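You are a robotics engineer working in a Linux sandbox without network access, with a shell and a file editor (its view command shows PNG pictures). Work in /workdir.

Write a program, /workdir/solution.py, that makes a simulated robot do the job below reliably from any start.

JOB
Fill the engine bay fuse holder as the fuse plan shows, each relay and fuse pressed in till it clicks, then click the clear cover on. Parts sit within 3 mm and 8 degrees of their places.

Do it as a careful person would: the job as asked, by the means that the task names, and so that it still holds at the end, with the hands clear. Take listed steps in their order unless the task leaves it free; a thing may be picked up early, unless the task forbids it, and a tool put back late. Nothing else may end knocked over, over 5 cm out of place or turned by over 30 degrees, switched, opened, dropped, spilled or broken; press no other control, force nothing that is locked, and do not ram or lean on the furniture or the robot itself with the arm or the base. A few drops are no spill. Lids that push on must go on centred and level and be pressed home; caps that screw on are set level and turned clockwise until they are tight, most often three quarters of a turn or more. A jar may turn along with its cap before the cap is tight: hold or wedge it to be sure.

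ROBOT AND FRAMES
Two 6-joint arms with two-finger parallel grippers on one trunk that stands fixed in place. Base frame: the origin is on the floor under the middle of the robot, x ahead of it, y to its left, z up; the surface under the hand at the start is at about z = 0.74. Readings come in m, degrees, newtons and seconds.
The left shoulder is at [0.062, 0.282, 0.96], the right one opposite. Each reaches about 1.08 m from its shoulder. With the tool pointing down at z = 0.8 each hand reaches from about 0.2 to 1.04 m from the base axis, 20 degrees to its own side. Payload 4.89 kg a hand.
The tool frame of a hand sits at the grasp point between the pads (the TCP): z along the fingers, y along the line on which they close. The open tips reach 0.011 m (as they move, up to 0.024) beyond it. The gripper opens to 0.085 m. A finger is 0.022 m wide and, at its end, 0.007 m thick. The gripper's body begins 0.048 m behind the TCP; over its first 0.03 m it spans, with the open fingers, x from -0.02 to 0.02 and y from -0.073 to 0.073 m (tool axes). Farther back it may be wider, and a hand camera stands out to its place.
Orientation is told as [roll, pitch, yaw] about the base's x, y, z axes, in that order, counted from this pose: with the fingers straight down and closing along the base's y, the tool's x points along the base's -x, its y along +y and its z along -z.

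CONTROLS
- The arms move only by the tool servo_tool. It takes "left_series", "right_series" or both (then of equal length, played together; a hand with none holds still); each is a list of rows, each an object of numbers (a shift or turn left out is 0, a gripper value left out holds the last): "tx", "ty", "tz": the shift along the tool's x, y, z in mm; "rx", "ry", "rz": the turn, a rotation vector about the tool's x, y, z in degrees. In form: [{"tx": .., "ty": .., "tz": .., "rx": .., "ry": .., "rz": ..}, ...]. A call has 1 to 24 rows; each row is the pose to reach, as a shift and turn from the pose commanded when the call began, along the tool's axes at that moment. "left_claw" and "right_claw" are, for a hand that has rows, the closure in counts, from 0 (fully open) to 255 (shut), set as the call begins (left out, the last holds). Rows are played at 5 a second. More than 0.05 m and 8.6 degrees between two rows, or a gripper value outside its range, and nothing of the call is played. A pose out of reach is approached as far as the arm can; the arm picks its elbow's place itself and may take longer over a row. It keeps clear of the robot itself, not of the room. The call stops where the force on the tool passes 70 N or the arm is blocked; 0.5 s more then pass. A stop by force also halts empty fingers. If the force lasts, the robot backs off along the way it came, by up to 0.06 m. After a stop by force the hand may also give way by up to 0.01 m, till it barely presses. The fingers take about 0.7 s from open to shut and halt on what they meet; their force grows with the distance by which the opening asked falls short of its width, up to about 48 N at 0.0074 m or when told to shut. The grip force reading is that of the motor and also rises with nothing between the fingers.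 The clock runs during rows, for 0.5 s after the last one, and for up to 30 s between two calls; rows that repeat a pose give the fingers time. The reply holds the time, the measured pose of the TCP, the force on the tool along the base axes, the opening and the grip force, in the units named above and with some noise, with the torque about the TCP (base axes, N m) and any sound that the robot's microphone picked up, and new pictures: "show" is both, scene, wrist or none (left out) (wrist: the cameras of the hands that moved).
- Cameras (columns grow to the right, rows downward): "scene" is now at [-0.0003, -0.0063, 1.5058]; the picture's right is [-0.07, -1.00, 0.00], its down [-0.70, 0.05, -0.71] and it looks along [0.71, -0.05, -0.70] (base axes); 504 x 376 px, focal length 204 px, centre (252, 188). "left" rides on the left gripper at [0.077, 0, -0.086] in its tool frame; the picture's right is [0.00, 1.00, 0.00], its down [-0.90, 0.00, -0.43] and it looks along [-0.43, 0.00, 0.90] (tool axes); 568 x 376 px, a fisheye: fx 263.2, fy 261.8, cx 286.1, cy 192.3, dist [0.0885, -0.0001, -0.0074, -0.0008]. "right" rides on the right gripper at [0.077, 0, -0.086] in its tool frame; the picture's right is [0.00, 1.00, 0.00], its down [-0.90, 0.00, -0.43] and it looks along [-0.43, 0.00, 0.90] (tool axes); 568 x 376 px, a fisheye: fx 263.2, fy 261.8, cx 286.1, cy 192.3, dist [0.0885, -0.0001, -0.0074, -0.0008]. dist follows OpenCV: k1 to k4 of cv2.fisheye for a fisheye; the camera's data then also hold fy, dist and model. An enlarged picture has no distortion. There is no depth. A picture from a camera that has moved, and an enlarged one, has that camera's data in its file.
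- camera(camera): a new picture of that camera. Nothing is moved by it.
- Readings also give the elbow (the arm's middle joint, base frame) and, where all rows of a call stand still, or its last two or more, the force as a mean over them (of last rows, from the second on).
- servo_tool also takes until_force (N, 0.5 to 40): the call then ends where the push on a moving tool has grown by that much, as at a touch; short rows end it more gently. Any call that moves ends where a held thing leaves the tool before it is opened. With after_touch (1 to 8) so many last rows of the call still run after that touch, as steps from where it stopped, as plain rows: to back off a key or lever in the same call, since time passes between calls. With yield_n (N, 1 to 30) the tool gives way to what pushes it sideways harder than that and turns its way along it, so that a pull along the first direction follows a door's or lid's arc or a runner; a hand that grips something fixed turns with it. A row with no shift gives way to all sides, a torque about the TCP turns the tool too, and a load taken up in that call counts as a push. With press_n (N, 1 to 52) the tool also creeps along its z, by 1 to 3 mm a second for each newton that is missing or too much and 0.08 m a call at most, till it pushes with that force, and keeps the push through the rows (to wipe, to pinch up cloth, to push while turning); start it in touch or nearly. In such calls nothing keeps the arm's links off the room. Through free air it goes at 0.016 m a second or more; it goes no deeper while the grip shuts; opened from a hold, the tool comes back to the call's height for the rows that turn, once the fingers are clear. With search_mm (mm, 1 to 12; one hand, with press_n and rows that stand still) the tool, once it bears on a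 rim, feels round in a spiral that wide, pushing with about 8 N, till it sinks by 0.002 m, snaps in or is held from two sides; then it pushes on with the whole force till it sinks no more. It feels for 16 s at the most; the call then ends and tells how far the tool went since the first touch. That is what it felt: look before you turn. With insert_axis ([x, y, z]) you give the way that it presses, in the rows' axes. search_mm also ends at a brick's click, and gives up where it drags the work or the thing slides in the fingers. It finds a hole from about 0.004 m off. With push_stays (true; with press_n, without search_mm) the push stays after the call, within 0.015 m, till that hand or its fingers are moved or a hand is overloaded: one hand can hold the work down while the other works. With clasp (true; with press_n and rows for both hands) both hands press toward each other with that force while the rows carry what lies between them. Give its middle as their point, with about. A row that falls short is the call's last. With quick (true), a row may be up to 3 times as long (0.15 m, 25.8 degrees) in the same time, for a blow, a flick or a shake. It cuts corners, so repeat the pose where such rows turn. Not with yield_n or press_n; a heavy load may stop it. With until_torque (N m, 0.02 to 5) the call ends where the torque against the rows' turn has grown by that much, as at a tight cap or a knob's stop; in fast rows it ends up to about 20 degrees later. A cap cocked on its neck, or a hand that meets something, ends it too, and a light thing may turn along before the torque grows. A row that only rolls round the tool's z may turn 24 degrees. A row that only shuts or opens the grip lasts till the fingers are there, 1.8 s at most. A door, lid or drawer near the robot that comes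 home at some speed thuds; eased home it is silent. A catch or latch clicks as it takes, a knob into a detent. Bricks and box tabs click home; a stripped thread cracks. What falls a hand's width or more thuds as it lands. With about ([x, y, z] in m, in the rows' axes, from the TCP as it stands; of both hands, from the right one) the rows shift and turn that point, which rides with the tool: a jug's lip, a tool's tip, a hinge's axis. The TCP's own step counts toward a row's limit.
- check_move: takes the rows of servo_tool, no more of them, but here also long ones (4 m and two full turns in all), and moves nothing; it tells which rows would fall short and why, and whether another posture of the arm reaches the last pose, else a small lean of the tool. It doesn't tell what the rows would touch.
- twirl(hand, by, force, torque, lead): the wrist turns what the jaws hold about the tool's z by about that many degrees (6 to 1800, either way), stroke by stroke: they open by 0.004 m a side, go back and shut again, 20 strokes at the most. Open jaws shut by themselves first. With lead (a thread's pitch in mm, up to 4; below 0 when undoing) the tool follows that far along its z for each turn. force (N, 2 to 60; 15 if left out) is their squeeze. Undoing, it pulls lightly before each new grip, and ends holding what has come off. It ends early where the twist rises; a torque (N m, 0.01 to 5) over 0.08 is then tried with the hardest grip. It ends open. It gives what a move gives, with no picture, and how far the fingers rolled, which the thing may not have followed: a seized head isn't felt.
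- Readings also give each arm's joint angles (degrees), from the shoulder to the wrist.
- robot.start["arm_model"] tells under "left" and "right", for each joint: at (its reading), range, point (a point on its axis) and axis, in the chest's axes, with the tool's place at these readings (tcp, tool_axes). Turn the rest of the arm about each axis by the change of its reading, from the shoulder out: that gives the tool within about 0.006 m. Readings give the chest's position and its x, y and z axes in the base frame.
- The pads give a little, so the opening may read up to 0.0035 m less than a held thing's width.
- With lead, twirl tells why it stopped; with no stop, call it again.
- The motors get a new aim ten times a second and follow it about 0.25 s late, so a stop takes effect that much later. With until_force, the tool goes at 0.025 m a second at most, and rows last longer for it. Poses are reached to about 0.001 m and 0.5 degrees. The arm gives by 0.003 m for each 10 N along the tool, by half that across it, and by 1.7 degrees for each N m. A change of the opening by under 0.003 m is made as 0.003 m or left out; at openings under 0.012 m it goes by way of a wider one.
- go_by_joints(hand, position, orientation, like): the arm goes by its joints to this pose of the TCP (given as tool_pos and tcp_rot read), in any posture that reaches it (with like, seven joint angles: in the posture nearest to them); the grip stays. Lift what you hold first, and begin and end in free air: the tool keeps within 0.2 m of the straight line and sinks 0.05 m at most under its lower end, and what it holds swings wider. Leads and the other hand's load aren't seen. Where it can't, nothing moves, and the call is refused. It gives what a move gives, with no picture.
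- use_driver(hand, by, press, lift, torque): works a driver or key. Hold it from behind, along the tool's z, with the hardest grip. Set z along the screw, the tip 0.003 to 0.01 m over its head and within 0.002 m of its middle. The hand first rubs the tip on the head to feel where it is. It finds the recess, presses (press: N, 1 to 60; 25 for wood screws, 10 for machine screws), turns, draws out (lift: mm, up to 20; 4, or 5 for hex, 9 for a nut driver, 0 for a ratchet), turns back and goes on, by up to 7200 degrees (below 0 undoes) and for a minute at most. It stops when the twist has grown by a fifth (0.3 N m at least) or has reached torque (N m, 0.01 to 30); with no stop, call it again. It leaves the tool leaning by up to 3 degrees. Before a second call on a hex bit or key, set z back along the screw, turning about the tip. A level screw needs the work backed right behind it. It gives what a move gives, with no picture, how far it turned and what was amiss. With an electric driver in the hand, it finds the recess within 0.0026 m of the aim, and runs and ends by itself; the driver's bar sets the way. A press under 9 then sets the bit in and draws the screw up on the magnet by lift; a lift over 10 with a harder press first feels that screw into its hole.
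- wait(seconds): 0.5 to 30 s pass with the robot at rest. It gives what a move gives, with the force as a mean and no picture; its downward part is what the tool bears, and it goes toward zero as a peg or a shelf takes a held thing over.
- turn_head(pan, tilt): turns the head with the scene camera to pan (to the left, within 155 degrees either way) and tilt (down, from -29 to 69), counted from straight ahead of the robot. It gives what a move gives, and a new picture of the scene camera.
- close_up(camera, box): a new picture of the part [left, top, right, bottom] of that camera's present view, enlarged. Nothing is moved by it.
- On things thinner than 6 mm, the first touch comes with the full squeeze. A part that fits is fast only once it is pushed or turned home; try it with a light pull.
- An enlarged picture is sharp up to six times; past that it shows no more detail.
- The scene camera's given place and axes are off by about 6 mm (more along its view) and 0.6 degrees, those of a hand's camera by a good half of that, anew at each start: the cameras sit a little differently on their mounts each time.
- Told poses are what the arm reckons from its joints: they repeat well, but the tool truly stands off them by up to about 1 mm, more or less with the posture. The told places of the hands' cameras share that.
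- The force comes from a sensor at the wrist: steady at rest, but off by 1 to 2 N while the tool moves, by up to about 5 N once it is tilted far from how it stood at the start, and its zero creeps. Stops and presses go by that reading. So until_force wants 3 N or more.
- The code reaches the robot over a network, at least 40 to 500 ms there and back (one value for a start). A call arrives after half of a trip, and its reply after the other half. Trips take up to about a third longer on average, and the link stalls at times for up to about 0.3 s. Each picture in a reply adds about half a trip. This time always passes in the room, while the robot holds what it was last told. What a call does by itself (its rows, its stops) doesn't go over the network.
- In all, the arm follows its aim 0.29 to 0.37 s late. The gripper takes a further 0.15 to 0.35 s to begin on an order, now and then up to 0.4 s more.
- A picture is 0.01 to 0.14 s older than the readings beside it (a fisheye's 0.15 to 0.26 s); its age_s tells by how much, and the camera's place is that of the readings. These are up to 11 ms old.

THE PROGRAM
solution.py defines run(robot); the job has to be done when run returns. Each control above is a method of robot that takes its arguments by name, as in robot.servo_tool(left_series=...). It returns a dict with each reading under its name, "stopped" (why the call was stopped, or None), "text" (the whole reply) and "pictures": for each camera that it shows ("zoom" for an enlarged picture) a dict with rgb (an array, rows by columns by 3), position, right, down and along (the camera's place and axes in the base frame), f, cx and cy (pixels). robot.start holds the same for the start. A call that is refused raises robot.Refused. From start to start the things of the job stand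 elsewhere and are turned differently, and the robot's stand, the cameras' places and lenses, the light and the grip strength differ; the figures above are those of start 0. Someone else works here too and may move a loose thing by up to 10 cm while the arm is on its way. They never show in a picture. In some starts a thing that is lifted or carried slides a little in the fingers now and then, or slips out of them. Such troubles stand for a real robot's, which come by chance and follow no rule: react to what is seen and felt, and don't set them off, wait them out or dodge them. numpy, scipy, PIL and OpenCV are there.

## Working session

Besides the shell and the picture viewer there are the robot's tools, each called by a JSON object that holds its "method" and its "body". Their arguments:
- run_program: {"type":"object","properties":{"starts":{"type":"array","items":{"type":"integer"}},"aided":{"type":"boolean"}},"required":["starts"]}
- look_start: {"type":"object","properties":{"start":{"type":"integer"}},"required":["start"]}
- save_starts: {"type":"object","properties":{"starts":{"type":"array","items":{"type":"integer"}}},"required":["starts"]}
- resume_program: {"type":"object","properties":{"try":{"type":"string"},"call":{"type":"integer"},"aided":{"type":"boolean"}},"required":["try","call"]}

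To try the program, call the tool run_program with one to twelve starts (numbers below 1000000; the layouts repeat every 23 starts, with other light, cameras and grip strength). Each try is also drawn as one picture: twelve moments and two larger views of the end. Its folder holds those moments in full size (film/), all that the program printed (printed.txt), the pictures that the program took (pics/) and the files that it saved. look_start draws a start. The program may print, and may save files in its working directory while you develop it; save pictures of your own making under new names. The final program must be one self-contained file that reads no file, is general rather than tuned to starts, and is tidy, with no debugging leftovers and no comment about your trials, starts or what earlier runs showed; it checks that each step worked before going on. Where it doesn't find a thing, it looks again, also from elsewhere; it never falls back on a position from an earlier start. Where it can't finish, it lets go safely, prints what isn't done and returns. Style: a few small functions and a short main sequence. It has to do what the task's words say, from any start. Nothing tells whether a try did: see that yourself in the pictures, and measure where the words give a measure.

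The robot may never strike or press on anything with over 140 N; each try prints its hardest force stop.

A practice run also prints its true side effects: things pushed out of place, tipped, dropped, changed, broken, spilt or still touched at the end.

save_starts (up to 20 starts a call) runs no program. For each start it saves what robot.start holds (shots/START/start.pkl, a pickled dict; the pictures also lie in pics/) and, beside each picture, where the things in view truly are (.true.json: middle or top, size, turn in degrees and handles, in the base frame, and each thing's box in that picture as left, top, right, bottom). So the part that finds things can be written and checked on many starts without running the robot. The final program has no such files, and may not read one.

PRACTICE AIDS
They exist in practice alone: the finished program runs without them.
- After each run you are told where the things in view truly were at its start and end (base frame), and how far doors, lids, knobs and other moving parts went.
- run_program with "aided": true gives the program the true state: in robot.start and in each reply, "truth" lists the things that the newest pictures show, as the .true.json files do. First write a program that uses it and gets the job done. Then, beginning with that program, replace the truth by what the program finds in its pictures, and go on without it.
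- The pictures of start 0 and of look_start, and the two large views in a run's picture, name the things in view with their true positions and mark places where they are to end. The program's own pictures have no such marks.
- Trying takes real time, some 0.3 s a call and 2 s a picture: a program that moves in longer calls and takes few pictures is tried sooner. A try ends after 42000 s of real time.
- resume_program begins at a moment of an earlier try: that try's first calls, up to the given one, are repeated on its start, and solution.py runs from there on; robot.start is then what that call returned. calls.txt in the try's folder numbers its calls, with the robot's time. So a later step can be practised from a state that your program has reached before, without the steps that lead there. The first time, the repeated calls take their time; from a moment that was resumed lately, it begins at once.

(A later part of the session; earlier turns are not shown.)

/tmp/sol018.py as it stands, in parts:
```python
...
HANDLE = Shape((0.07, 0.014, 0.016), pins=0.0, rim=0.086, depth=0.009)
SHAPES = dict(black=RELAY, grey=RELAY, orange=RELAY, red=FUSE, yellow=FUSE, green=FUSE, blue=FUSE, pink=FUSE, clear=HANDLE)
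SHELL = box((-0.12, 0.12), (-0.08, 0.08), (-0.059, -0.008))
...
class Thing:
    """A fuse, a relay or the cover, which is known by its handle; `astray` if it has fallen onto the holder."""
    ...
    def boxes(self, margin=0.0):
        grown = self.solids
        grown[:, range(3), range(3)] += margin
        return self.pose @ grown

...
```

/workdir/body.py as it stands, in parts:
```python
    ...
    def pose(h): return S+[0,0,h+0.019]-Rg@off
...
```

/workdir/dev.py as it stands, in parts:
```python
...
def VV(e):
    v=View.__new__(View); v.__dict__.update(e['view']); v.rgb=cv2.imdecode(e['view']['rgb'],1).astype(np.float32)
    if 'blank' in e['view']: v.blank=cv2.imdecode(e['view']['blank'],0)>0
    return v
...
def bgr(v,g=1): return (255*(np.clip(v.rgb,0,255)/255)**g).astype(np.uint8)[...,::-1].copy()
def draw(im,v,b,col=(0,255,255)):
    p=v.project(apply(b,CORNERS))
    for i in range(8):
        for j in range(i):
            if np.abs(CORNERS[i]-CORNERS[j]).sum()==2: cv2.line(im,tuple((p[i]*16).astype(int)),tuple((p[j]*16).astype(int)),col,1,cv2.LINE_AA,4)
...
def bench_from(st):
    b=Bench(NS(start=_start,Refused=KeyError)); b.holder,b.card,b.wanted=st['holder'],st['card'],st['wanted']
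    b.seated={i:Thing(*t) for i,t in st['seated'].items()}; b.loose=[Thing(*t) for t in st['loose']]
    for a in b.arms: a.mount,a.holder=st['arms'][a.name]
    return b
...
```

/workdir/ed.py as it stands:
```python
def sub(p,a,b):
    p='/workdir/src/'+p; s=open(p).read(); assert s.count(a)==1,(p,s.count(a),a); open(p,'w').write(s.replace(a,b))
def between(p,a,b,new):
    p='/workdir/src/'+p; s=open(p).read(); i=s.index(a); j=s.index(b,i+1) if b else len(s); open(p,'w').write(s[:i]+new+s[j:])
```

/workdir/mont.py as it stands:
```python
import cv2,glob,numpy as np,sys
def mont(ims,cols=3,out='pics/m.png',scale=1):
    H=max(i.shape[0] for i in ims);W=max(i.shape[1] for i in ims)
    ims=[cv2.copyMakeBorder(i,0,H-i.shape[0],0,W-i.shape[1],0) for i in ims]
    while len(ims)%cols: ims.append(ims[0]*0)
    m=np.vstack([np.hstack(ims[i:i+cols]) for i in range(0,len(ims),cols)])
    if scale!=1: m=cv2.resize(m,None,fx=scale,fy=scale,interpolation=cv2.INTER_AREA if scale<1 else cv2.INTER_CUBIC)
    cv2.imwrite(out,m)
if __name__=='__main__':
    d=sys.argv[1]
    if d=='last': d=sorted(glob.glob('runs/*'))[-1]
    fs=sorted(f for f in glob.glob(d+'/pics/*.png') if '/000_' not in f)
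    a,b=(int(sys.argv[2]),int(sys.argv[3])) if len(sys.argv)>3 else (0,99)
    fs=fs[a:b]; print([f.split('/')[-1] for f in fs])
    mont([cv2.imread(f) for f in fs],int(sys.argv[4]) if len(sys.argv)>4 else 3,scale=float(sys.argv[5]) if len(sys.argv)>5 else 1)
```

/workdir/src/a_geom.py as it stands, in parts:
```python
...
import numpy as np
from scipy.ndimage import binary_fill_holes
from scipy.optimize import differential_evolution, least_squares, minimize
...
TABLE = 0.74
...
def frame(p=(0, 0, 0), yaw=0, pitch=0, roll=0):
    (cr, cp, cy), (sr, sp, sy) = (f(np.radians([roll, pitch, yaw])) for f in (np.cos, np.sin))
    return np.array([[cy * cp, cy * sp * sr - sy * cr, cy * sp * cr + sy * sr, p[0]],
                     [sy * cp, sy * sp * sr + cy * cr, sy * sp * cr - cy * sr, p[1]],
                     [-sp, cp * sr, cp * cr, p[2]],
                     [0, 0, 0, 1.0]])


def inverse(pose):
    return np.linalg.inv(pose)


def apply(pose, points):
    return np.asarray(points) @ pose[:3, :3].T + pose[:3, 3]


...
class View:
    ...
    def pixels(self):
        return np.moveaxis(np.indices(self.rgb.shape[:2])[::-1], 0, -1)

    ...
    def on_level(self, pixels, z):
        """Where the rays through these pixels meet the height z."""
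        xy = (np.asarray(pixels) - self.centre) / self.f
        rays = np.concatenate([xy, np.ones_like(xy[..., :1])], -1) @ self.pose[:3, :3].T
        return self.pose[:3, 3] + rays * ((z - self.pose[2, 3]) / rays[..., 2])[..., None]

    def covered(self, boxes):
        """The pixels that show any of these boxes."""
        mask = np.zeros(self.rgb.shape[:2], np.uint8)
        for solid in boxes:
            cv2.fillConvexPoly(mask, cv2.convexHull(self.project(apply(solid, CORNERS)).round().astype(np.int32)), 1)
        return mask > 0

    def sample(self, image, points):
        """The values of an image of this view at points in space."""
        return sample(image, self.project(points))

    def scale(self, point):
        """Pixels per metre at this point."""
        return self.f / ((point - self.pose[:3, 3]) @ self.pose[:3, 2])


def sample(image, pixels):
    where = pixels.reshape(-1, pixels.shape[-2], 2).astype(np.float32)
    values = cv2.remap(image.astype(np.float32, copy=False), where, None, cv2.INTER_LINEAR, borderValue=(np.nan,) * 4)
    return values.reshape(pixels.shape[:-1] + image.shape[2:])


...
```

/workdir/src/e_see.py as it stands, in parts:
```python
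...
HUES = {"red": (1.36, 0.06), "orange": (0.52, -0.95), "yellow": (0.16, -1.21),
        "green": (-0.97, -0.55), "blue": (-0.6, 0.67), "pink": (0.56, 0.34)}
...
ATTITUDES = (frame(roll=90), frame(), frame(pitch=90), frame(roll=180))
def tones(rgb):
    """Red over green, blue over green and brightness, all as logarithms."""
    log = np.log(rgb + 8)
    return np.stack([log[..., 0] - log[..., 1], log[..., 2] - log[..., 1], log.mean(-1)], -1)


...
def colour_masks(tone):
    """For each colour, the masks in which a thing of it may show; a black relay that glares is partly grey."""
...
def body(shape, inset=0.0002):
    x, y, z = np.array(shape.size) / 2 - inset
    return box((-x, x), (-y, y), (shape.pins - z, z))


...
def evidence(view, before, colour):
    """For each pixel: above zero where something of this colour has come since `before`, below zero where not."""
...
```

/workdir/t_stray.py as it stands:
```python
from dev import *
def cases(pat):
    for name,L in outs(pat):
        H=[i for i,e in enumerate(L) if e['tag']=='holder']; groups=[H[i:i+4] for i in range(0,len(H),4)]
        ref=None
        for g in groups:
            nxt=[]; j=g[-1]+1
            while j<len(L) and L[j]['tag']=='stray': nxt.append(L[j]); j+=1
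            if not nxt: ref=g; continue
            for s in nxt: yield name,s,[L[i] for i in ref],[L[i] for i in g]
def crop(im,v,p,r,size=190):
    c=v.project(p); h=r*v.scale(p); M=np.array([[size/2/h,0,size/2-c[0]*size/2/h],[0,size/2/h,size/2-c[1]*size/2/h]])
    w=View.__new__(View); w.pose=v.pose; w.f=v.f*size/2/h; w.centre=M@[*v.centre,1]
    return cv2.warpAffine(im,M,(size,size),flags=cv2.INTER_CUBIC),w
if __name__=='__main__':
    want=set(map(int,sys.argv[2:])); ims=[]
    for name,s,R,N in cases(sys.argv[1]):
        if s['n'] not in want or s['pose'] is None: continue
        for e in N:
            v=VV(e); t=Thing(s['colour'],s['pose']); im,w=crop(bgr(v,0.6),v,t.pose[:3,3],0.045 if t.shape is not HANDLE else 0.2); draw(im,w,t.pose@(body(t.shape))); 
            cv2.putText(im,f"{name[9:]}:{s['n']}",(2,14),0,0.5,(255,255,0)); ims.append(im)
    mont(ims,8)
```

{"method": "run_program", "body": {"starts": [0,2,4,6,9,10], "aided": true}}

```text
start 0: the program ran to its end; ended at 3386 s after 1309 calls; force stops 0; side effects: none; picture: runs/020_start0/film.png
truly, at the start (base frame, m): black cube relay middle [0.743, -0.325, 0.752], turned -41.0 degrees; black cube relay middle [0.754, -0.16, 0.752], turned 2.0 degrees; grey cube relay middle [0.671, -0.433, 0.752], turned -88.0 degrees; orange cube relay middle [0.641, -0.027, 0.752], turned -174.0 degrees; grey cube relay middle [0.652, -0.152, 0.752], turned -108.0 degrees; orange cube relay middle [0.768, -0.226, 0.752], turned 41.0 degrees; red cartridge fuse middle [0.784, 0.343, 0.748], turned -170.0 degrees; green cartridge fuse middle [0.935, 0.14, 0.748], turned 133.0 degrees; blue cartridge fuse middle [0.791, 0.213, 0.748], turned 37.0 degrees; yellow cartridge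 fuse middle [0.738, 0.263, 0.748], turned -13.0 degrees; pink cartridge fuse middle [0.797, 0.073, 0.748], turned 152.0 degrees; blue cartridge fuse middle [0.715, -0.075, 0.748], turned 16.0 degrees; green cartridge fuse middle [0.667, 0.197, 0.748], turned 37.0 degrees; pink cartridge fuse middle [0.67, 0.064, 0.748], turned 8.0 degrees; red cartridge fuse middle [0.68, 0.39, 0.748], turned -120.0 degrees; yellow cartridge fuse middle [0.99, 0.291, 0.748], turned 68.0 degrees
truly, at the end (base frame, m): black cube relay middle [0.912, -0.015, 0.792], turned -90.0 degrees; black cube relay middle [0.912, 0.021, 0.792], turned -90.0 degrees; grey cube relay middle [0.912, -0.052, 0.792], turned -90.0 degrees; orange cube relay middle [0.912, -0.088, 0.792], turned -90.0 degrees; grey cube relay middle [0.912, -0.125, 0.792], turned -90.0 degrees; orange cube relay middle [0.912, -0.161, 0.792], turned -90.0 degrees; red cartridge fuse middle [0.862, 0.021, 0.79], turned -90.0 degrees; green cartridge fuse middle [0.818, -0.161, 0.79], turned -90.0 degrees; blue cartridge fuse middle [0.862, -0.161, 0.79], turned -90.0 degrees; yellow cartridge fuse middle [0.818, -0.088, 0.79], turned -89.0 degrees; pink cartridge fuse middle [0.862, -0.125, 0.79], turned -90.0 degrees; blue cartridge fuse middle [0.862, -0.052, 0.79], turned -90.0 degrees; green cartridge fuse middle [0.818, 0.021, 0.79], turned -89.0 degrees; pink cartridge fuse middle [0.818, -0.015, 0.791], turned -90.0 degrees; red cartridge fuse middle [0.818, -0.052, 0.79], turned -90.0 degrees; yellow cartridge fuse middle [0.862, -0.088, 0.79], turned -90.0 degrees
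Looking again: the right arm was held up: stopped in row 5 (right hand): the held thing left the tool; the commanded pose is now the measured one.
Looking again: test drop.
Looking again: the right arm was held up: stopped in row 14 (right hand): the held thing left the tool; the commanded pose is now the measured one.
Looking again: test drop.
Looking again: test drop.
Looking again: the right arm was held up: stopped in row 5 (right hand): the held thing left the tool; the commanded pose is now the measured one.
Looking again: the right arm was held up: stopped in row 7 (right hand): the held thing left the tool; the commanded pose is now the measured one.
Looking again: test drop.
Looking again: test drop.
Looking again: test drop.
Looking again: the right arm was held up: stopped in row 7 (right hand): the held thing left the tool; the commanded pose is now the measured one.
Looking again: test drop.
Looking again: test drop.
The holder is filled and the cover is on.
108 lines 13 mishaps 8 slips

start 2: the program ran to its end; ended at 2390 s after 795 calls; force stops 0; side effects: none; picture: runs/020_start2/film.png
truly, at the start (base frame, m): black cube relay middle [0.702, -0.3, 0.752], turned -135.0 degrees; black cube relay middle [0.7, -0.018, 0.752], turned 170.0 degrees; grey cube relay middle [0.669, -0.231, 0.752], turned 163.0 degrees; orange cube relay middle [0.718, -0.149, 0.752], turned 5.0 degrees; grey cube relay middle [0.643, -0.021, 0.752], turned -122.0 degrees; orange cube relay middle [0.61, -0.312, 0.752], turned 143.0 degrees; red cartridge fuse middle [0.812, 0.308, 0.748], turned -64.0 degrees; green cartridge fuse middle [0.809, 0.186, 0.748], turned 27.0 degrees; blue cartridge fuse middle [0.963, 0.334, 0.748], turned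 -179.0 degrees; yellow cartridge fuse middle [0.758, 0.052, 0.748], turned 143.0 degrees; pink cartridge fuse middle [0.687, 0.058, 0.748], turned -153.0 degrees; blue cartridge fuse middle [0.763, 0.1, 0.748], turned 80.0 degrees; green cartridge fuse middle [0.694, 0.187, 0.748], turned 112.0 degrees; pink cartridge fuse middle [0.864, 0.238, 0.748], turned 91.0 degrees; red cartridge fuse middle [0.699, 0.537, 0.748], turned 79.0 degrees; yellow cartridge fuse middle [0.657, 0.11, 0.748], turned -75.0 degrees
truly, at the end (base frame, m): black cube relay middle [0.912, 0.084, 0.792], turned -90.0 degrees; black cube relay middle [0.912, 0.121, 0.792], turned -90.0 degrees; grey cube relay middle [0.912, -0.024, 0.792], turned -90.0 degrees; orange cube relay middle [0.912, -0.062, 0.792], turned -90.0 degrees; grey cube relay middle [0.912, 0.048, 0.792], turned -90.0 degrees; orange cube relay middle [0.912, 0.012, 0.792], turned -90.0 degrees; red cartridge fuse middle [0.862, 0.121, 0.79], turned -90.0 degrees; green cartridge fuse middle [0.818, 0.121, 0.79], turned -90.0 degrees; blue cartridge fuse middle [0.862, -0.061, 0.79], turned -90.0 degrees; yellow cartridge fuse middle [0.818, 0.012, 0.79], turned -90.0 degrees; pink cartridge fuse middle [0.818, 0.085, 0.79], turned -90.0 degrees; blue cartridge fuse middle [0.862, 0.048, 0.79], turned -90.0 degrees; green cartridge fuse middle [0.862, 0.085, 0.79], turned -90.0 degrees; pink cartridge fuse middle [0.862, -0.025, 0.79], turned -90.0 degrees; red cartridge fuse middle [0.818, 0.048, 0.79], turned -90.0 degrees; yellow cartridge fuse middle [0.862, 0.012, 0.79], turned -90.0 degrees
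Looking again: test drop.
Looking again: test drop.
Looking again: test drop.
The holder is filled and the cover is on.
63 lines 3 mishaps 0 slips

start 4: the program ran to its end; ended at 3235 s after 1173 calls; force stops 0; side effects: none; picture: runs/020_start4/film.png
truly, at the start (base frame, m): black cube relay middle [0.695, -0.575, 0.752], turned 162.0 degrees; black cube relay middle [0.627, -0.354, 0.752], turned 142.0 degrees; grey cube relay middle [0.732, -0.324, 0.752], turned -15.0 degrees; orange cube relay middle [0.808, -0.25, 0.752], turned 111.0 degrees; grey cube relay middle [0.717, -0.165, 0.752], turned 179.0 degrees; orange cube relay middle [0.704, -0.409, 0.752], turned -129.0 degrees; red cartridge fuse middle [0.965, 0.1, 0.748], turned 49.0 degrees; green cartridge fuse middle [0.673, -0.05, 0.748], turned 66.0 degrees; blue cartridge fuse middle [0.768, 0.118, 0.748], turned 27.0 degrees; yellow cartridge fuse middle [0.913, 0.08, 0.748], turned 133.0 degrees; pink cartridge fuse middle [0.701, 0.027, 0.748], turned -59.0 degrees; blue cartridge fuse middle [0.764, 0.05, 0.748], turned -99.0 degrees; green cartridge fuse middle [0.736, -0.077, 0.748], turned -71.0 degrees; pink cartridge fuse middle [0.9, 0.151, 0.748], turned -69.0 degrees; red cartridge fuse middle [0.923, 0.301, 0.748], turned -162.0 degrees; yellow cartridge fuse middle [0.633, -0.002, 0.748], turned 89.0 degrees
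truly, at the end (base frame, m): black cube relay middle [0.912, 0.021, 0.792], turned -90.0 degrees; black cube relay middle [0.912, -0.015, 0.792], turned -90.0 degrees; grey cube relay middle [0.912, -0.052, 0.792], turned -90.0 degrees; orange cube relay middle [0.912, -0.161, 0.792], turned -90.0 degrees; grey cube relay middle [0.912, -0.124, 0.792], turned -90.0 degrees; orange cube relay middle [0.912, -0.088, 0.792], turned -90.0 degrees; red cartridge fuse middle [0.862, 0.021, 0.79], turned -90.0 degrees; green cartridge fuse middle [0.862, -0.015, 0.79], turned -90.0 degrees; blue cartridge fuse middle [0.862, -0.161, 0.79], turned -90.0 degrees; yellow cartridge fuse middle [0.818, -0.088, 0.79], turned -90.0 degrees; pink cartridge fuse middle [0.862, -0.125, 0.79], turned -90.0 degrees; blue cartridge fuse middle [0.862, -0.052, 0.79], turned -91.0 degrees; green cartridge fuse middle [0.818, -0.161, 0.79], turned -90.0 degrees; pink cartridge fuse middle [0.818, -0.015, 0.79], turned -90.0 degrees; red cartridge fuse middle [0.818, -0.052, 0.79], turned -90.0 degrees; yellow cartridge fuse middle [0.862, -0.088, 0.79], turned -90.0 degrees
Looking again: test drop.
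Looking again: test drop.
Looking again: test drop.
Looking again: test drop.
Looking again: test drop.
Looking again: test drop.
Looking again: test drop.
The holder is filled and the cover is on.
94 lines 7 mishaps 0 slips

start 6: the program ran to its end; ended at 3113 s after 1216 calls; force stops 0; side effects: none; picture: runs/020_start6/film.png
truly, at the start (base frame, m): black cube relay middle [0.929, -0.173, 0.752], turned -99.0 degrees; black cube relay middle [0.756, -0.15, 0.752], turned -156.0 degrees; grey cube relay middle [0.696, -0.048, 0.752], turned -179.0 degrees; orange cube relay middle [0.752, -0.03, 0.752], turned -178.0 degrees; grey cube relay middle [0.68, -0.227, 0.752], turned 36.0 degrees; orange cube relay middle [0.747, -0.454, 0.752], turned 108.0 degrees; red cartridge fuse middle [0.753, 0.352, 0.748], turned 105.0 degrees; green cartridge fuse middle [0.919, 0.196, 0.748], turned -148.0 degrees; blue cartridge fuse middle [0.717, 0.059, 0.748], turned -28.0 degrees; yellow cartridge fuse middle [0.744, 0.43, 0.748], turned -35.0 degrees; pink cartridge fuse middle [0.681, 0.287, 0.748], turned -165.0 degrees; blue cartridge fuse middle [0.805, 0.384, 0.748], turned 147.0 degrees; green cartridge fuse middle [0.663, 0.206, 0.748], turned -179.0 degrees; pink cartridge fuse middle [0.842, 0.546, 0.748], turned -21.0 degrees; red cartridge fuse middle [0.905, 0.418, 0.748], turned 42.0 degrees; yellow cartridge fuse middle [0.783, 0.187, 0.748], turned 129.0 degrees
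truly, at the end (base frame, m): black cube relay middle [0.912, 0.121, 0.792], turned -90.0 degrees; grey cube relay middle [0.912, 0.048, 0.792], turned -90.0 degrees; orange cube relay middle [0.912, 0.012, 0.792], turned -90.0 degrees; grey cube relay middle [0.912, -0.024, 0.792], turned -90.0 degrees; orange cube relay middle [0.912, -0.061, 0.792], turned -90.0 degrees; red cartridge fuse middle [0.862, 0.121, 0.79], turned -89.0 degrees; green cartridge fuse middle [0.862, 0.085, 0.79], turned -90.0 degrees; blue cartridge fuse middle [0.862, -0.061, 0.79], turned -90.0 degrees; yellow cartridge fuse middle [0.818, 0.012, 0.79], turned -90.0 degrees; pink cartridge fuse middle [0.818, 0.085, 0.79], turned -90.0 degrees; blue cartridge fuse middle [0.862, 0.048, 0.79], turned -90.0 degrees; green cartridge fuse middle [0.818, -0.061, 0.79], turned -90.0 degrees; pink cartridge fuse middle [0.862, -0.025, 0.79], turned -90.0 degrees; red cartridge fuse middle [0.818, 0.048, 0.79], turned -90.0 degrees; yellow cartridge fuse middle [0.862, 0.012, 0.79], turned -90.0 degrees; pink cartridge fuse middle [0.818, -0.025, 0.79], turned -90.0 degrees
Looking again: test drop.
Looking again: test drop.
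Looking again: the fingers did not close on the black relay.
Looking again: test drop.
Looking again: test drop.
Looking again: test drop.
Looking again: test drop.
Looking again: test drop.
Looking again: test drop.
The holder is filled and the cover is on.
100 lines 9 mishaps 0 slips

start 9: the program ran to its end; ended at 4861 s after 1971 calls; force stops 0; side effects: none; picture: runs/020_start9/film.png
truly, at the start (base frame, m): black cube relay middle [0.766, -0.293, 0.752], turned -20.0 degrees; black cube relay middle [0.745, -0.079, 0.752], turned 142.0 degrees; grey cube relay middle [0.714, -0.143, 0.752], turned -94.0 degrees; orange cube relay middle [0.8, -0.359, 0.752], turned -76.0 degrees; grey cube relay middle [0.644, -0.117, 0.752], turned 1.0 degrees; orange cube relay middle [0.678, -0.227, 0.752], turned 110.0 degrees; red cartridge fuse middle [0.728, 0.339, 0.748], turned -27.0 degrees; green cartridge fuse middle [0.826, 0.297, 0.748], turned 20.0 degrees; blue cartridge fuse middle [0.729, 0.042, 0.748], turned 123.0 degrees; yellow cartridge fuse middle [1.005, 0.144, 0.748], turned -119.0 degrees; pink cartridge fuse middle [0.898, 0.435, 0.748], turned 137.0 degrees; blue cartridge fuse middle [0.67, -0.057, 0.748], turned -14.0 degrees; green cartridge fuse middle [0.646, 0.209, 0.748], turned -80.0 degrees; pink cartridge fuse middle [0.934, 0.377, 0.748], turned -157.0 degrees; red cartridge fuse middle [0.815, 0.2, 0.748], turned 56.0 degrees; yellow cartridge fuse middle [0.774, 0.257, 0.748], turned 74.0 degrees
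truly, at the end (base frame, m): black cube relay middle [0.912, 0.021, 0.792], turned -90.0 degrees; black cube relay middle [0.912, -0.015, 0.792], turned -90.0 degrees; grey cube relay middle [0.912, -0.052, 0.792], turned -90.0 degrees; orange cube relay middle [0.912, -0.088, 0.792], turned -90.0 degrees; grey cube relay middle [0.912, -0.125, 0.792], turned -90.0 degrees; orange cube relay middle [0.912, -0.162, 0.792], turned -90.0 degrees; red cartridge fuse middle [0.862, 0.021, 0.79], turned -90.0 degrees; green cartridge fuse middle [0.818, -0.161, 0.79], turned -90.0 degrees; blue cartridge fuse middle [0.862, -0.161, 0.79], turned -90.0 degrees; yellow cartridge fuse middle [0.862, -0.088, 0.79], turned -91.0 degrees; pink cartridge fuse middle [0.818, -0.125, 0.79], turned -90.0 degrees; blue cartridge fuse middle [0.862, -0.052, 0.79], turned -90.0 degrees; green cartridge fuse middle [0.818, 0.021, 0.79], turned -90.0 degrees; pink cartridge fuse middle [0.818, -0.015, 0.79], turned -90.0 degrees; red cartridge fuse middle [0.818, -0.052, 0.79], turned -91.0 degrees; yellow cartridge fuse middle [0.818, -0.088, 0.79], turned -90.0 degrees
Looking again: test drop.
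Looking again: test drop.
Looking again: test drop.
Looking again: the fingers met something at the clear cover.
Looking again: the fingers met something at the clear cover.
Looking again: the fingers met something at the clear cover.
Looking again: the fingers met something at the clear cover.
Looking again: the fingers met something at the clear cover.
Looking again: the fingers met something at the clear cover.
Looking again: the fingers met something at the clear cover.
Looking again: the fingers met something at the clear cover.
Looking again: the fingers met something at the clear cover.
Looking again: the fingers met something at the clear cover.
Looking again: the fingers met something at the clear cover.
Looking again: the fingers met something at the clear cover.
Looking again: the fingers met something at the clear cover.
Looking again: the fingers met something at the clear cover.
Looking again: the fingers met something at the clear cover.
Looking again: the fingers met something at the clear cover.
Looking again: the fingers met something at the clear cover.
Looking again: the fingers met something at the clear cover.
Looking again: the fingers met something at the clear cover.
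Looking again: the fingers met something at the clear cover.
Looking again: the fingers met something at the clear cover.
Looking again: the fingers met something at the clear cover.
Looking again: the fingers met something at the clear cover.
Looking again: the fingers met something at the clear cover.
Looking again: the fingers met something at the clear cover.
Looking again: the fingers met something at the clear cover.
Looking again: the fingers met something at the clear cover.
Looking again: the fingers met something at the clear cover.
Looking again: the fingers met something at the clear cover.
Looking again: the fingers met something at the clear cover.
Not done: the clear cover is not in its place.
119 lines 33 mishaps 0 slips

start 10: the program ran to its end; ended at 3489 s after 1357 calls; force stops 0; side effects: none; picture: runs/020_start10/film.png
truly, at the start (base frame, m): black cube relay middle [0.655, -0.38, 0.752], turned -62.0 degrees; black cube relay middle [0.811, -0.179, 0.752], turned 92.0 degrees; grey cube relay middle [0.652, -0.475, 0.752], turned 80.0 degrees; orange cube relay middle [0.733, -0.332, 0.752], turned -176.0 degrees; grey cube relay middle [0.658, -0.184, 0.752], turned 62.0 degrees; orange cube relay middle [0.725, -0.109, 0.752], turned -168.0 degrees; red cartridge fuse middle [0.748, 0.369, 0.748], turned -40.0 degrees; green cartridge fuse middle [0.996, 0.223, 0.748], turned -19.0 degrees; blue cartridge fuse middle [0.73, 0.206, 0.748], turned -106.0 degrees; yellow cartridge fuse middle [0.853, 0.205, 0.748], turned -122.0 degrees; pink cartridge fuse middle [0.844, 0.303, 0.748], turned -68.0 degrees; blue cartridge fuse middle [0.874, 0.485, 0.748], turned -83.0 degrees; green cartridge fuse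 middle [0.666, 0.032, 0.748], turned 39.0 degrees; pink cartridge fuse middle [0.936, 0.485, 0.748], turned 154.0 degrees; red cartridge fuse middle [0.749, -0.038, 0.748], turned 112.0 degrees; yellow cartridge fuse middle [0.735, 0.147, 0.748], turned -166.0 degrees
truly, at the end (base frame, m): black cube relay middle [0.912, 0.034, 0.792], turned -90.0 degrees; black cube relay middle [0.912, 0.071, 0.792], turned -90.0 degrees; grey cube relay middle [0.912, -0.002, 0.792], turned -90.0 degrees; orange cube relay middle [0.912, -0.039, 0.792], turned -90.0 degrees; grey cube relay middle [0.912, -0.075, 0.792], turned -90.0 degrees; orange cube relay middle [0.912, -0.111, 0.792], turned -90.0 degrees; red cartridge fuse middle [0.862, 0.071, 0.79], turned -90.0 degrees; green cartridge fuse middle [0.818, -0.111, 0.79], turned -90.0 degrees; blue cartridge fuse middle [0.862, -0.002, 0.79], turned -90.0 degrees; yellow cartridge fuse middle [0.818, -0.038, 0.79], turned -90.0 degrees; pink cartridge fuse middle [0.862, -0.075, 0.79], turned -90.0 degrees; blue cartridge fuse middle [0.862, -0.111, 0.79], turned -90.0 degrees; green cartridge fuse middle [0.818, 0.071, 0.79], turned -90.0 degrees; pink cartridge fuse middle [0.818, -0.075, 0.79], turned -90.0 degrees; red cartridge fuse middle [0.818, -0.002, 0.79], turned -90.0 degrees; yellow cartridge fuse middle [0.862, -0.038, 0.79], turned -90.0 degrees
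Looking again: the fingers did not close on the red fuse.
Looking again: test drop.
Looking again: test drop.
Looking again: test drop.
Looking again: test drop.
Looking again: test drop.
Looking again: test drop.
Looking again: test drop.
The holder is filled and the cover is on.
117 lines 8 mishaps 0 slips
```

```bash
cd /workdir && for s in 0 2 4 6 9 10; do echo == $s; grep -n "clear" runs/020_start$s/log.txt | cut -c1-230 | head -8; done; cat t_stray2.py
```

```text
== 0
104:1205 r clear I18 15 | s 1.26 | seen 0.3 0 | DROP [  47. -104.  138.] | MISHAP
105:stray clear [ 64. -94. 100.] [0.18 0.22 0.96] 3 | 1256 survey 1 of 1
106:1256 r clear R 35 | low 2.8 g 0.0
108:1294 r clear I18 0 | s 1.23 | seen 0.1 0 | low 1.7 g 0.0 | p14 1.4  | p24 1.3  | p34 1.2  | p44 0.3 *
== 2
59:700 r clear I18 15 | s 1.25 | seen 0.9 0 | DROP [   6. -192.  138.] | MISHAP
60:stray clear [  10. -182.  103.] [0.18 0.09 0.98] 4 | 744 survey 1 of 1
61:744 r clear R 11 | low 10.9 g 0.1
63:776 r clear I18 15 | s 1.26 | seen 0.4 0 | low 1.8 g 0.1 | p14 1.3  | p24 1.6  | p34 1.5  | p44 0.0 *
== 4
88:1078 r clear I18 0 | s 1.19 | seen 6.1 0
89:1080 r clear I18 0 | s 1.26 | seen 6.4 0
90:1082 r clear I18 0 | s 1.23 | seen 1.3 0 | DROP [  2. -29. 138.] | MISHAP
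91:short 1092 [-2.  3.  3.] 0.5 22 at [ 0.448 -0.547  1.023] | stray clear [-14. -53.  99.] [ 0.26 -0.13  0.96] 3 | 1126 survey 1 of 1
92:1126 r clear R 17 | low 2.3 g 0.0
94:1159 r clear I18 0 | s 1.21 | seen 0.6 0 | low 1.6 g 0.0 | p14 1.4  | p24 0.1 * | off 13.7 0.0
== 6
96:1126 r clear I18 15 | s 1.31 | seen 1.3 0 | DROP [ 30. -98. 138.] | MISHAP
97:stray clear [  11. -101.  101.] [0.23 0.14 0.96] 3 | 1171 survey 1 of 1
98:1171 r clear R 16 | low 2.5 g 0.0
100:1202 r clear I18 15 | s 1.30 | seen 1.1 0 | low 1.9 g 0.0 | p14 1.4  | p24 0.3 * | off 15.3 0.1
== 9
58:689 r clear I18 8 | s 1.25 | seen 0.8 0 | DROP [  62. -180.  138.] | MISHAP
59:stray clear [  74. -144.   97.] [-0.28  0.04  0.96] 4 | 735 survey 1 of 1
60:735 r clear R 16 | MISHAP
61:short 768 [-2. -2.  4.] 0.3 23 at [0.448 0.548 1.024] | stray clear [  75. -150.   97.] [-0.28  0.03  0.96] 3 | 774 survey 1 of 1
62:774 r clear R 19 | MISHAP
63:stray clear [  75. -143.  100.] [-0.25  0.02  0.97] 3 | 818 survey 1 of 1
64:818 r clear R 17 | MISHAP
65:stray clear [  77. -147.   98.] [-0.28  0.01  0.96] 3 | 857 survey 1 of 1
== 10
113:1263 r clear I18 8 | s 1.26 | seen 0.7 0 | DROP [  0. -51. 138.] | MISHAP
114:stray clear [ 21. -55.  96.] [-0.18 -0.09  0.98] 4 | 1311 survey 1 of 1
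115:1311 r clear R 26 | low 2.0 g 0.0
117:1341 r clear I18 8 | s 1.26 | seen 0.2 1 | low 1.6 g 0.0 | p14 1.3  | p24 1.2  | p34 0.1 *
from t_stray import *
import dev
def reblank(e):
    v=VV(e); st=e['state']
    v.blank=v.covered([b for c,p in st['loose'] for b in Thing(c,p).boxes(0.012)]+[b for c,p in st["seated"].values() for b in Thing(c,p).boxes(0.0015) if len(st["seated"])<18]); return v
def solve(name,s,R,N):
    b=bench_from(N[0]['state']); b.reference=[reblank(r) for r in R]; V=[reblank(e) for e in N]; st=N[0]['state']
    T=[o for o in N[-1]['truth'] if s['colour'] in o['name'] and not any(np.linalg.norm(p[:3,3]-o['centre'])<0.008 for c,p in st['loose']+list(st['seated'].values()))]
    print(name,s['n'],s['colour'],end=''); t=dev.find_stray(b,V,s['colour'])
    loc=lambda p:(apply(inverse(b.holder),p)*1000).round()
    print(t and (loc((t.pose@body(t.shape))[:3,3]),t.pose[2,:3].round(1)),'true',[loc(o['centre']) for o in T],flush=True)
    return t,V
if __name__=='__main__':
    want={("0",1746),("0",1863),("0",1662),("0",1667)}; ims=[]
    for c in cases('018_*'):
        if (c[0][9:],c[1]['n']) not in want: continue
        t,V=solve(*c)
        if t:
          for v in V:
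            im,w=crop(bgr(v,0.6),v,t.pose[:3,3],0.04 if t.shape is not HANDLE else 0.17)
            for b in [t.pose@body(t.shape)]+list(t.boxes()[1:]): draw(im,w,b)
            cv2.putText(im,f"{c[0][9:]}:{c[1]['n']}",(2,14),0,0.5,(255,255,0)); ims.append(im)
    mont(ims,8)
```

View /workdir/runs/020_start9/film.png

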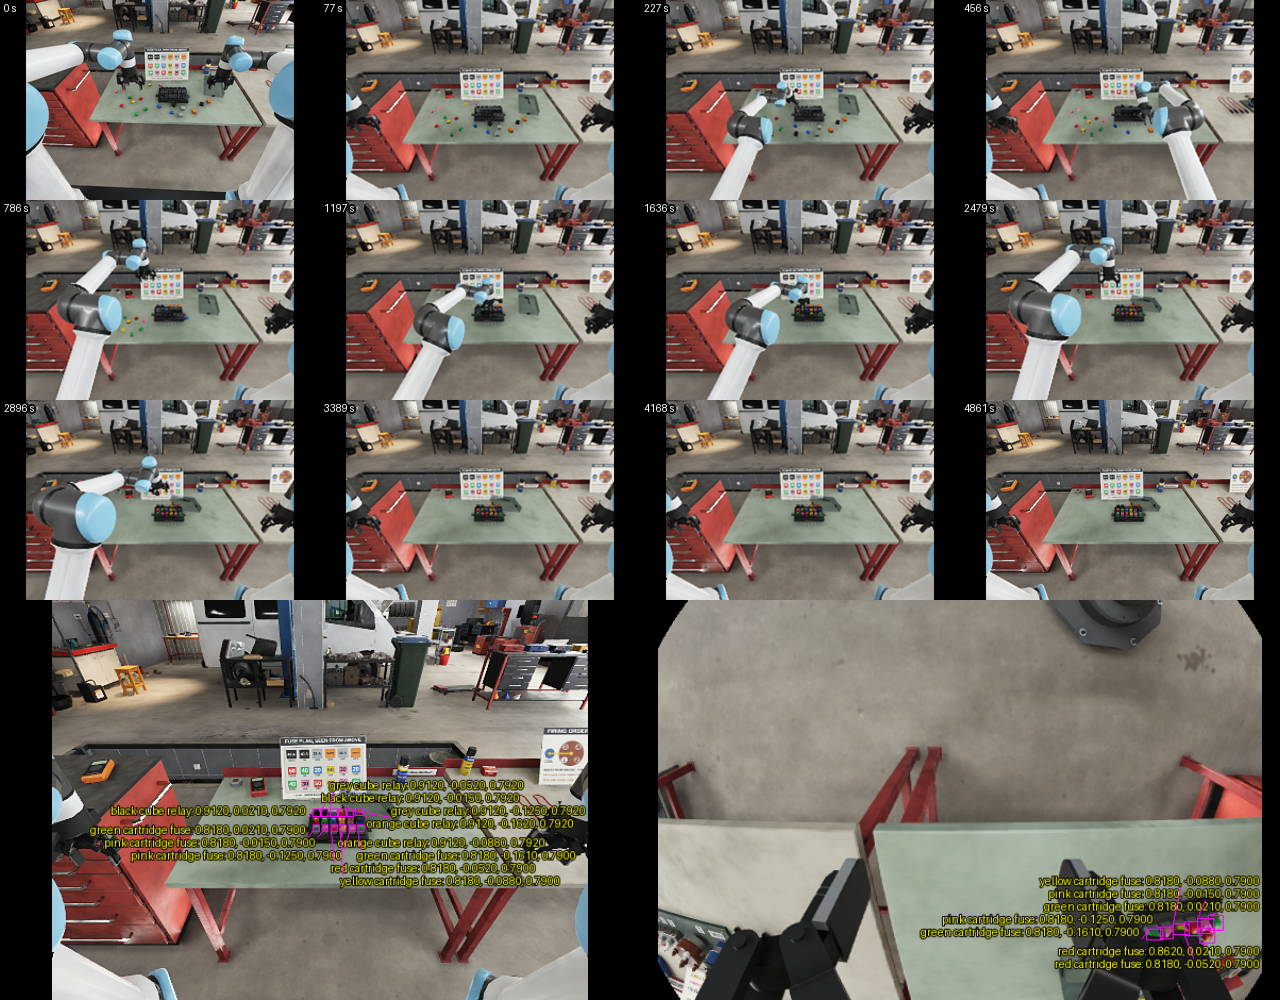

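```bash
cd /workdir && cat t_stray.py | head -30; cat > t_cov.py <<'E'
from t_stray import *
ims=[]
for name,s,R,N in cases(sys.argv[1]):
    if s['colour']!='clear' or s['n']>int(sys.argv[2]): continue
    t=Thing('clear',s['pose'])
    for e in N:
        v=VV(e); im=bgr(v,0.8)
        for b in t.boxes(): draw(im,v,b)
        ims.append(im)
mont(ims,2)
E
python t_cov.py 020_start9 740
```

```text
from dev import *
def cases(pat):
    for name,L in outs(pat):
        H=[i for i,e in enumerate(L) if e['tag']=='holder']; groups=[H[i:i+4] for i in range(0,len(H),4)]
        ref=None
        for g in groups:
            nxt=[]; j=g[-1]+1
            while j<len(L) and L[j]['tag']=='stray': nxt.append(L[j]); j+=1
            if not nxt: ref=g; continue
            for s in nxt: yield name,s,[L[i] for i in ref],[L[i] for i in g]
def crop(im,v,p,r,size=190):
    c=v.project(p); h=r*v.scale(p); M=np.array([[size/2/h,0,size/2-c[0]*size/2/h],[0,size/2/h,size/2-c[1]*size/2/h]])
    w=View.__new__(View); w.pose=v.pose; w.f=v.f*size/2/h; w.centre=M@[*v.centre,1]
    return cv2.warpAffine(im,M,(size,size),flags=cv2.INTER_CUBIC),w
if __name__=='__main__':
    want=set(map(int,sys.argv[2:])); ims=[]
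    for name,s,R,N in cases(sys.argv[1]):
        if s['n'] not in want or s['pose'] is None: continue
        for e in N:
            v=VV(e); t=Thing(s['colour'],s['pose']); im,w=crop(bgr(v,0.6),v,t.pose[:3,3],0.045 if t.shape is not HANDLE else 0.2); draw(im,w,t.pose@(body(t.shape))); 
            cv2.putText(im,f"{name[9:]}:{s['n']}",(2,14),0,0.5,(255,255,0)); ims.append(im)
    mont(ims,8)
```

View /workdir/pics/m.png

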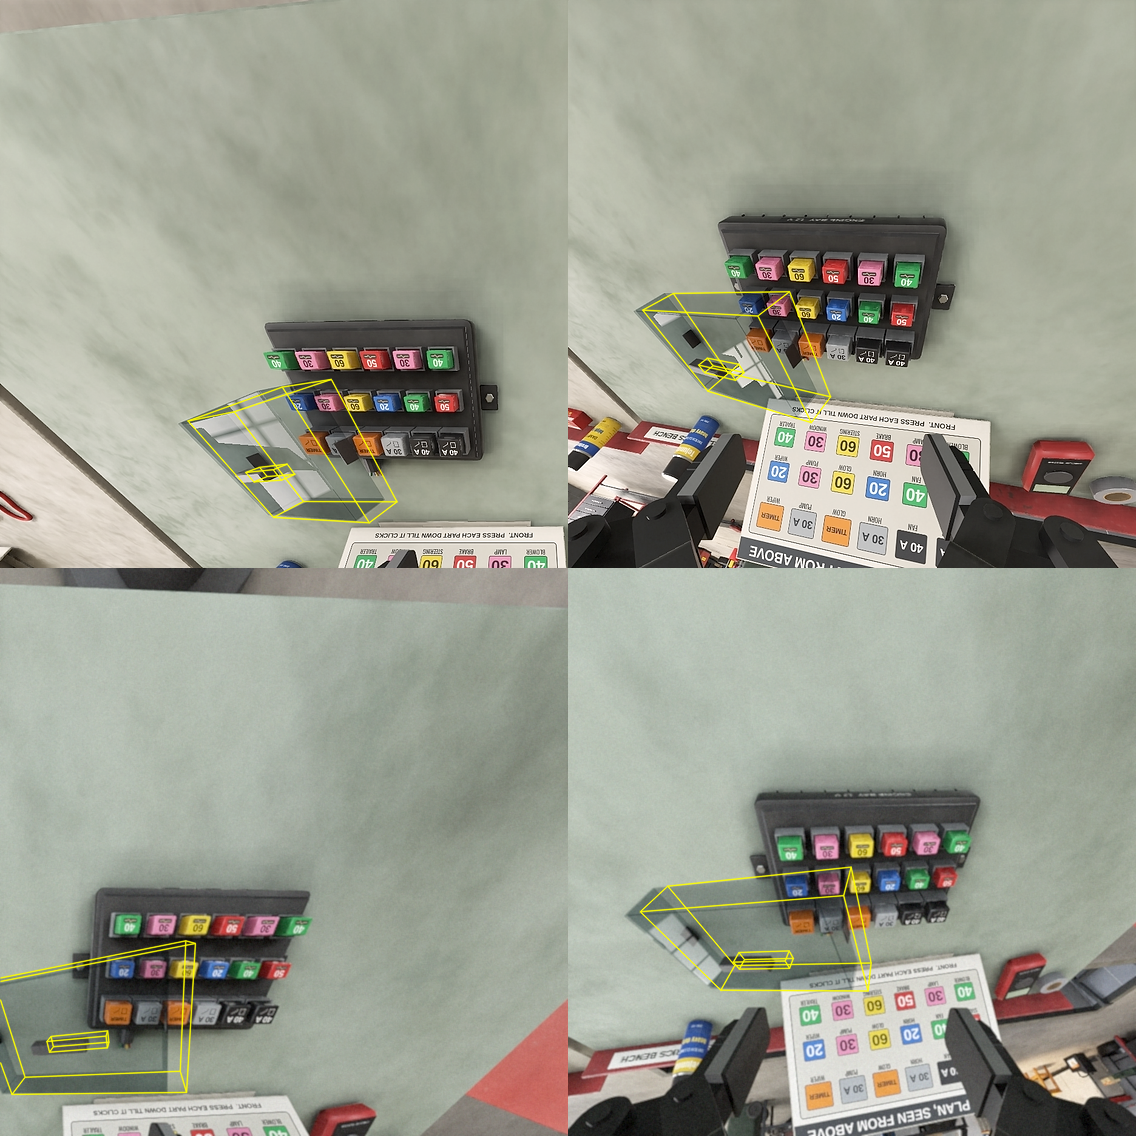

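```bash
cd /workdir && cat > t_cov.py <<'E'
from t_stray import *
ims=[]
for name,s,R,N in cases(sys.argv[1]):
    if s['colour']!='clear' or s['n']>int(sys.argv[2]): continue
    t=Thing('clear',s['pose'])
    for e,r in zip(N,R):
        v,before=VV(e),VV(r)
        now, then = (tones(cv2.GaussianBlur(w.rgb, (0, 0), 1.0)) for w in (v, before))
        ground = v.on_level(v.pixels(), TABLE + 0.04)
        change = np.nan_to_num(now - before.sample(then, ground))[...,2]
        im=np.clip(128+change*200,0,255).astype(np.uint8); im=cv2.cvtColor(im,cv2.COLOR_GRAY2BGR); im[v.blank]=(255,0,0)
        im,w=crop(im,v,t.pose[:3,3],0.17,300); im2,_=crop(bgr(v,0.8),v,t.pose[:3,3],0.17,300)
        for b in t.boxes(): draw(im2,w,b)
        ims+=[im,im2]
mont(ims,4)
E
python t_cov.py 020_start9 740
```

```text
(no output)
```

View /workdir/pics/m.png

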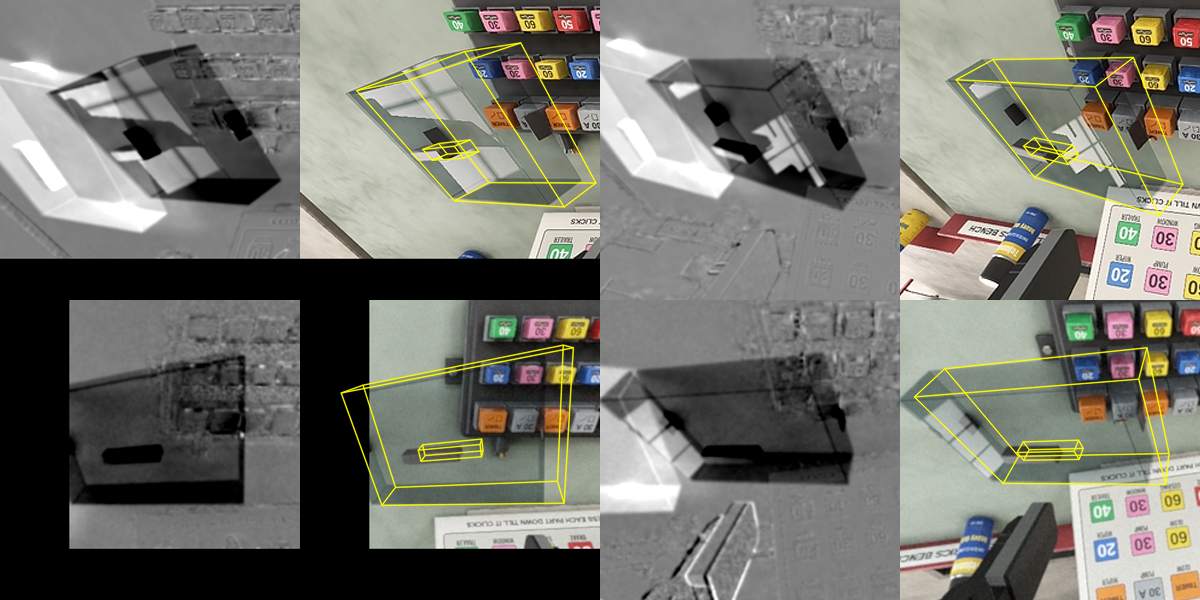

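```bash
cd /workdir && python - <<'E'
from ed import *
between('e_see.py','def evidence(','def read_plan','''def evidence(view, before, colour):
    """For each solid of a thing of this colour: where it may have come since `before` (above zero) and where not."""
    now, then = (tones(cv2.GaussianBlur(v.rgb, (0, 0), 1.0)) for v in (view, before))
    ground = view.on_level(view.pixels(), TABLE + 0.04)
    known = ~view.blank & (before.sample(before.blank, ground) == 0)
    change = np.nan_to_num(now - before.sample(then, ground))
    change -= np.median(change[known], 0)
    brighter = change[..., 2]
    if colour == "clear":
        return known * np.array([12.0 * (brighter < -0.65), (brighter < -0.08) - 0.35 * (brighter < 0.08)])
    if colour == "black":
        soft = cv2.GaussianBlur(brighter, (0, 0), 0.004 * view.scale(view.on_level(view.centre, TABLE)))
        return [known * (((np.abs(brighter - soft) > 0.15) | (brighter > 0.25)) - 0.2)]
    return [known * ((colour_masks(change)[colour][0] if colour in HUES else brighter > 0.25) - 0.35)]


def find_stray(bench, views, colour):
    """The thing of this colour that has fallen onto the holder, as the boxes that best fill what has changed, or None."""
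    shape = SHAPES[colour]
    solids, span, tilt, attitudes = [body(shape)], 0.012, 60, ATTITUDES[:3]
    if shape is HANDLE:
        solids, span, tilt, attitudes = [body(shape), SHELL], 0.09, 35, [frame()] * 3
    maps = [evidence(view, before, colour) for view, before in zip(views, bench.reference)]
    grid = apply(bench.holder, np.mgrid[-0.09:0.09:46j, -0.14:0.14:71j, 0.04:0.088:13j].T)
    votes = sum(view.sample(cv2.GaussianBlur(layers[-1], (0, 0), 0.5 * span * view.scale(bench.holder[:3, 3])), grid)
                for view, layers in zip(views, maps))
    middle = grid.reshape(-1, 3)[np.nan_to_num(votes, nan=-9).argmax()]

    def placed(v, attitude):
        return frame(middle + v[:3], *v[3:]) @ attitude @ frame(-solids[-1][:3, 3])

    def misfit(v, attitude):
        return -sum(layer[view.covered([solid])].sum() for view, layers in zip(views, maps)
                    for layer, solid in zip(layers, placed(v, attitude) @ solids))

    bounds = [(-span, span)] * 3 + [(-90, 90), (-tilt, tilt), (-tilt, tilt)]
    fits = [differential_evolution(misfit, bounds, (attitude,), popsize=10, maxiter=80, tol=0.003, polish=False, seed=seed)
            for seed, attitude in enumerate(attitudes)]
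    best, attitude = min(zip(fits, attitudes), key=lambda pair: pair[0].fun)
    pose = placed(best.x, attitude)
    filled = -best.fun / sum(view.covered(pose @ solids).sum() for view in views)
    return Thing(colour, pose, astray=True) if filled > 0.15 else None


''')
E
cat > t_cov.py <<'E'
from t_stray import *
import dev
ims=[]; done=set()
for pat in sys.argv[1:]:
  for name,s,R,N in cases(pat):
    if s['colour']!='clear' or name in done: continue
    done.add(name)
    b=bench_from(N[0]['state']); b.reference=[VV(r) for r in R]; V=[VV(e) for e in N]; t0=time.time()
    t=dev.find_stray(b,V,'clear'); print(name,t and (apply(inverse(b.holder),t.pose[:3,3])*1000).round(),t and t.pose[2,:3].round(2),round(time.time()-t0))
    if not t: continue
    for v in V:
        im,w=crop(bgr(v,0.6),v,t.pose[:3,3],0.07,150)
        if s['pose'] is not None: draw(im,w,Thing('clear',s['pose']).boxes()[0],(0,0,255))
        draw(im,w,t.boxes()[0]); ims.append(im)
mont(ims,8)
E
python t_cov.py '020_*' '018_*'
```

```text
020_start0 [ 65. -92. 101.] [0.17 0.19 0.97] 11
020_start10 [ 26. -48. 104.] [0.1  0.18 0.98] 10
020_start2 [ 42. -98.  91.] [-0.33  0.07  0.94] 13
020_start4 [-14. -51.  99.] [ 0.25 -0.13  0.96] 11
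020_start6 [  11. -103.  101.] [0.26 0.15 0.96] 10
020_start9 [  79. -161.   95.] [-0.28 -0.01  0.96] 12
018_start0 [ 19. -65. 109.] [0.13 0.2  0.97] 12
```

View /workdir/pics/m.png

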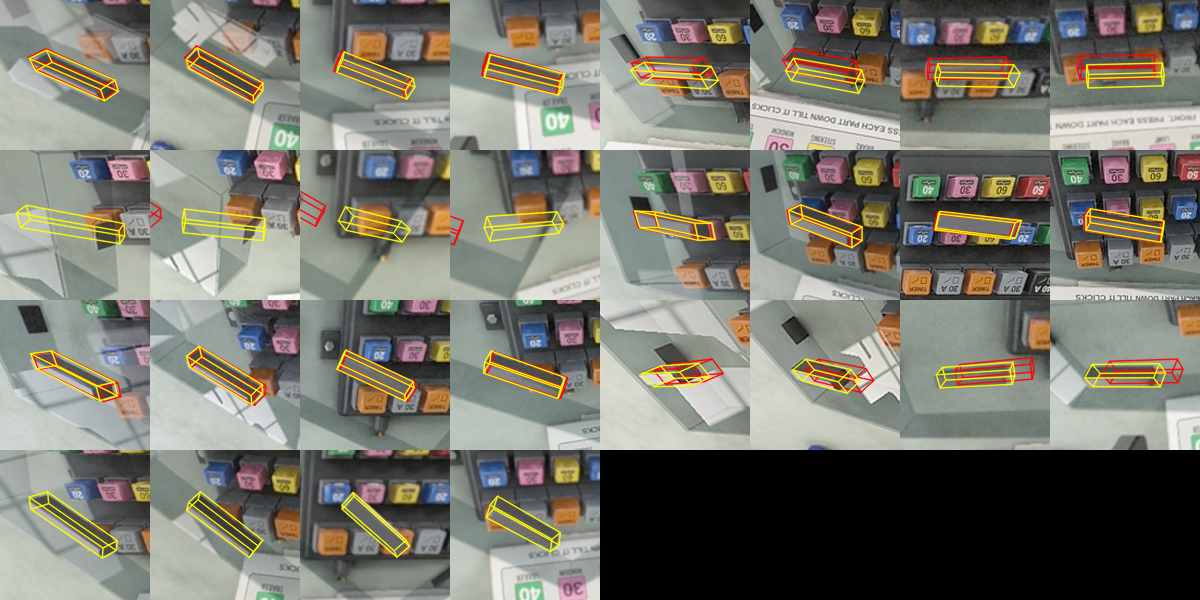

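```bash
cd /workdir && python - <<'E'
from ed import *
sub('e_see.py','''    known = ~view.blank & (before.sample(before.blank, ground) == 0)
''','''    known = ~view.blank & (before.sample(before.blank, ground) <= (colour == "clear"))
    if before.blank.any():
        then[before.blank] = np.median(then[binary_dilation(before.blank, iterations=4) & ~before.blank], 0)
''')
sub('a_geom.py','import binary_fill_holes','import binary_dilation, binary_fill_holes')
E
python t_cov.py '020_*' '018_*'
```

```text
020_start0 [ 65. -93. 101.] [0.19 0.2  0.96] 11
020_start10 [ 28. -49. 102.] [-0.18 -0.21  0.96] 11
020_start2 [   3. -197.  101.] [0.26 0.09 0.96] 11
020_start4 [-14. -52. 100.] [ 0.26 -0.15  0.95] 11
020_start6 [  11. -102.  101.] [0.25 0.15 0.96] 10
020_start9 [  77. -161.   98.] [-0.3  -0.02  0.95] 12
018_start0 [ 19. -64. 110.] [0.14 0.2  0.97] 11
```

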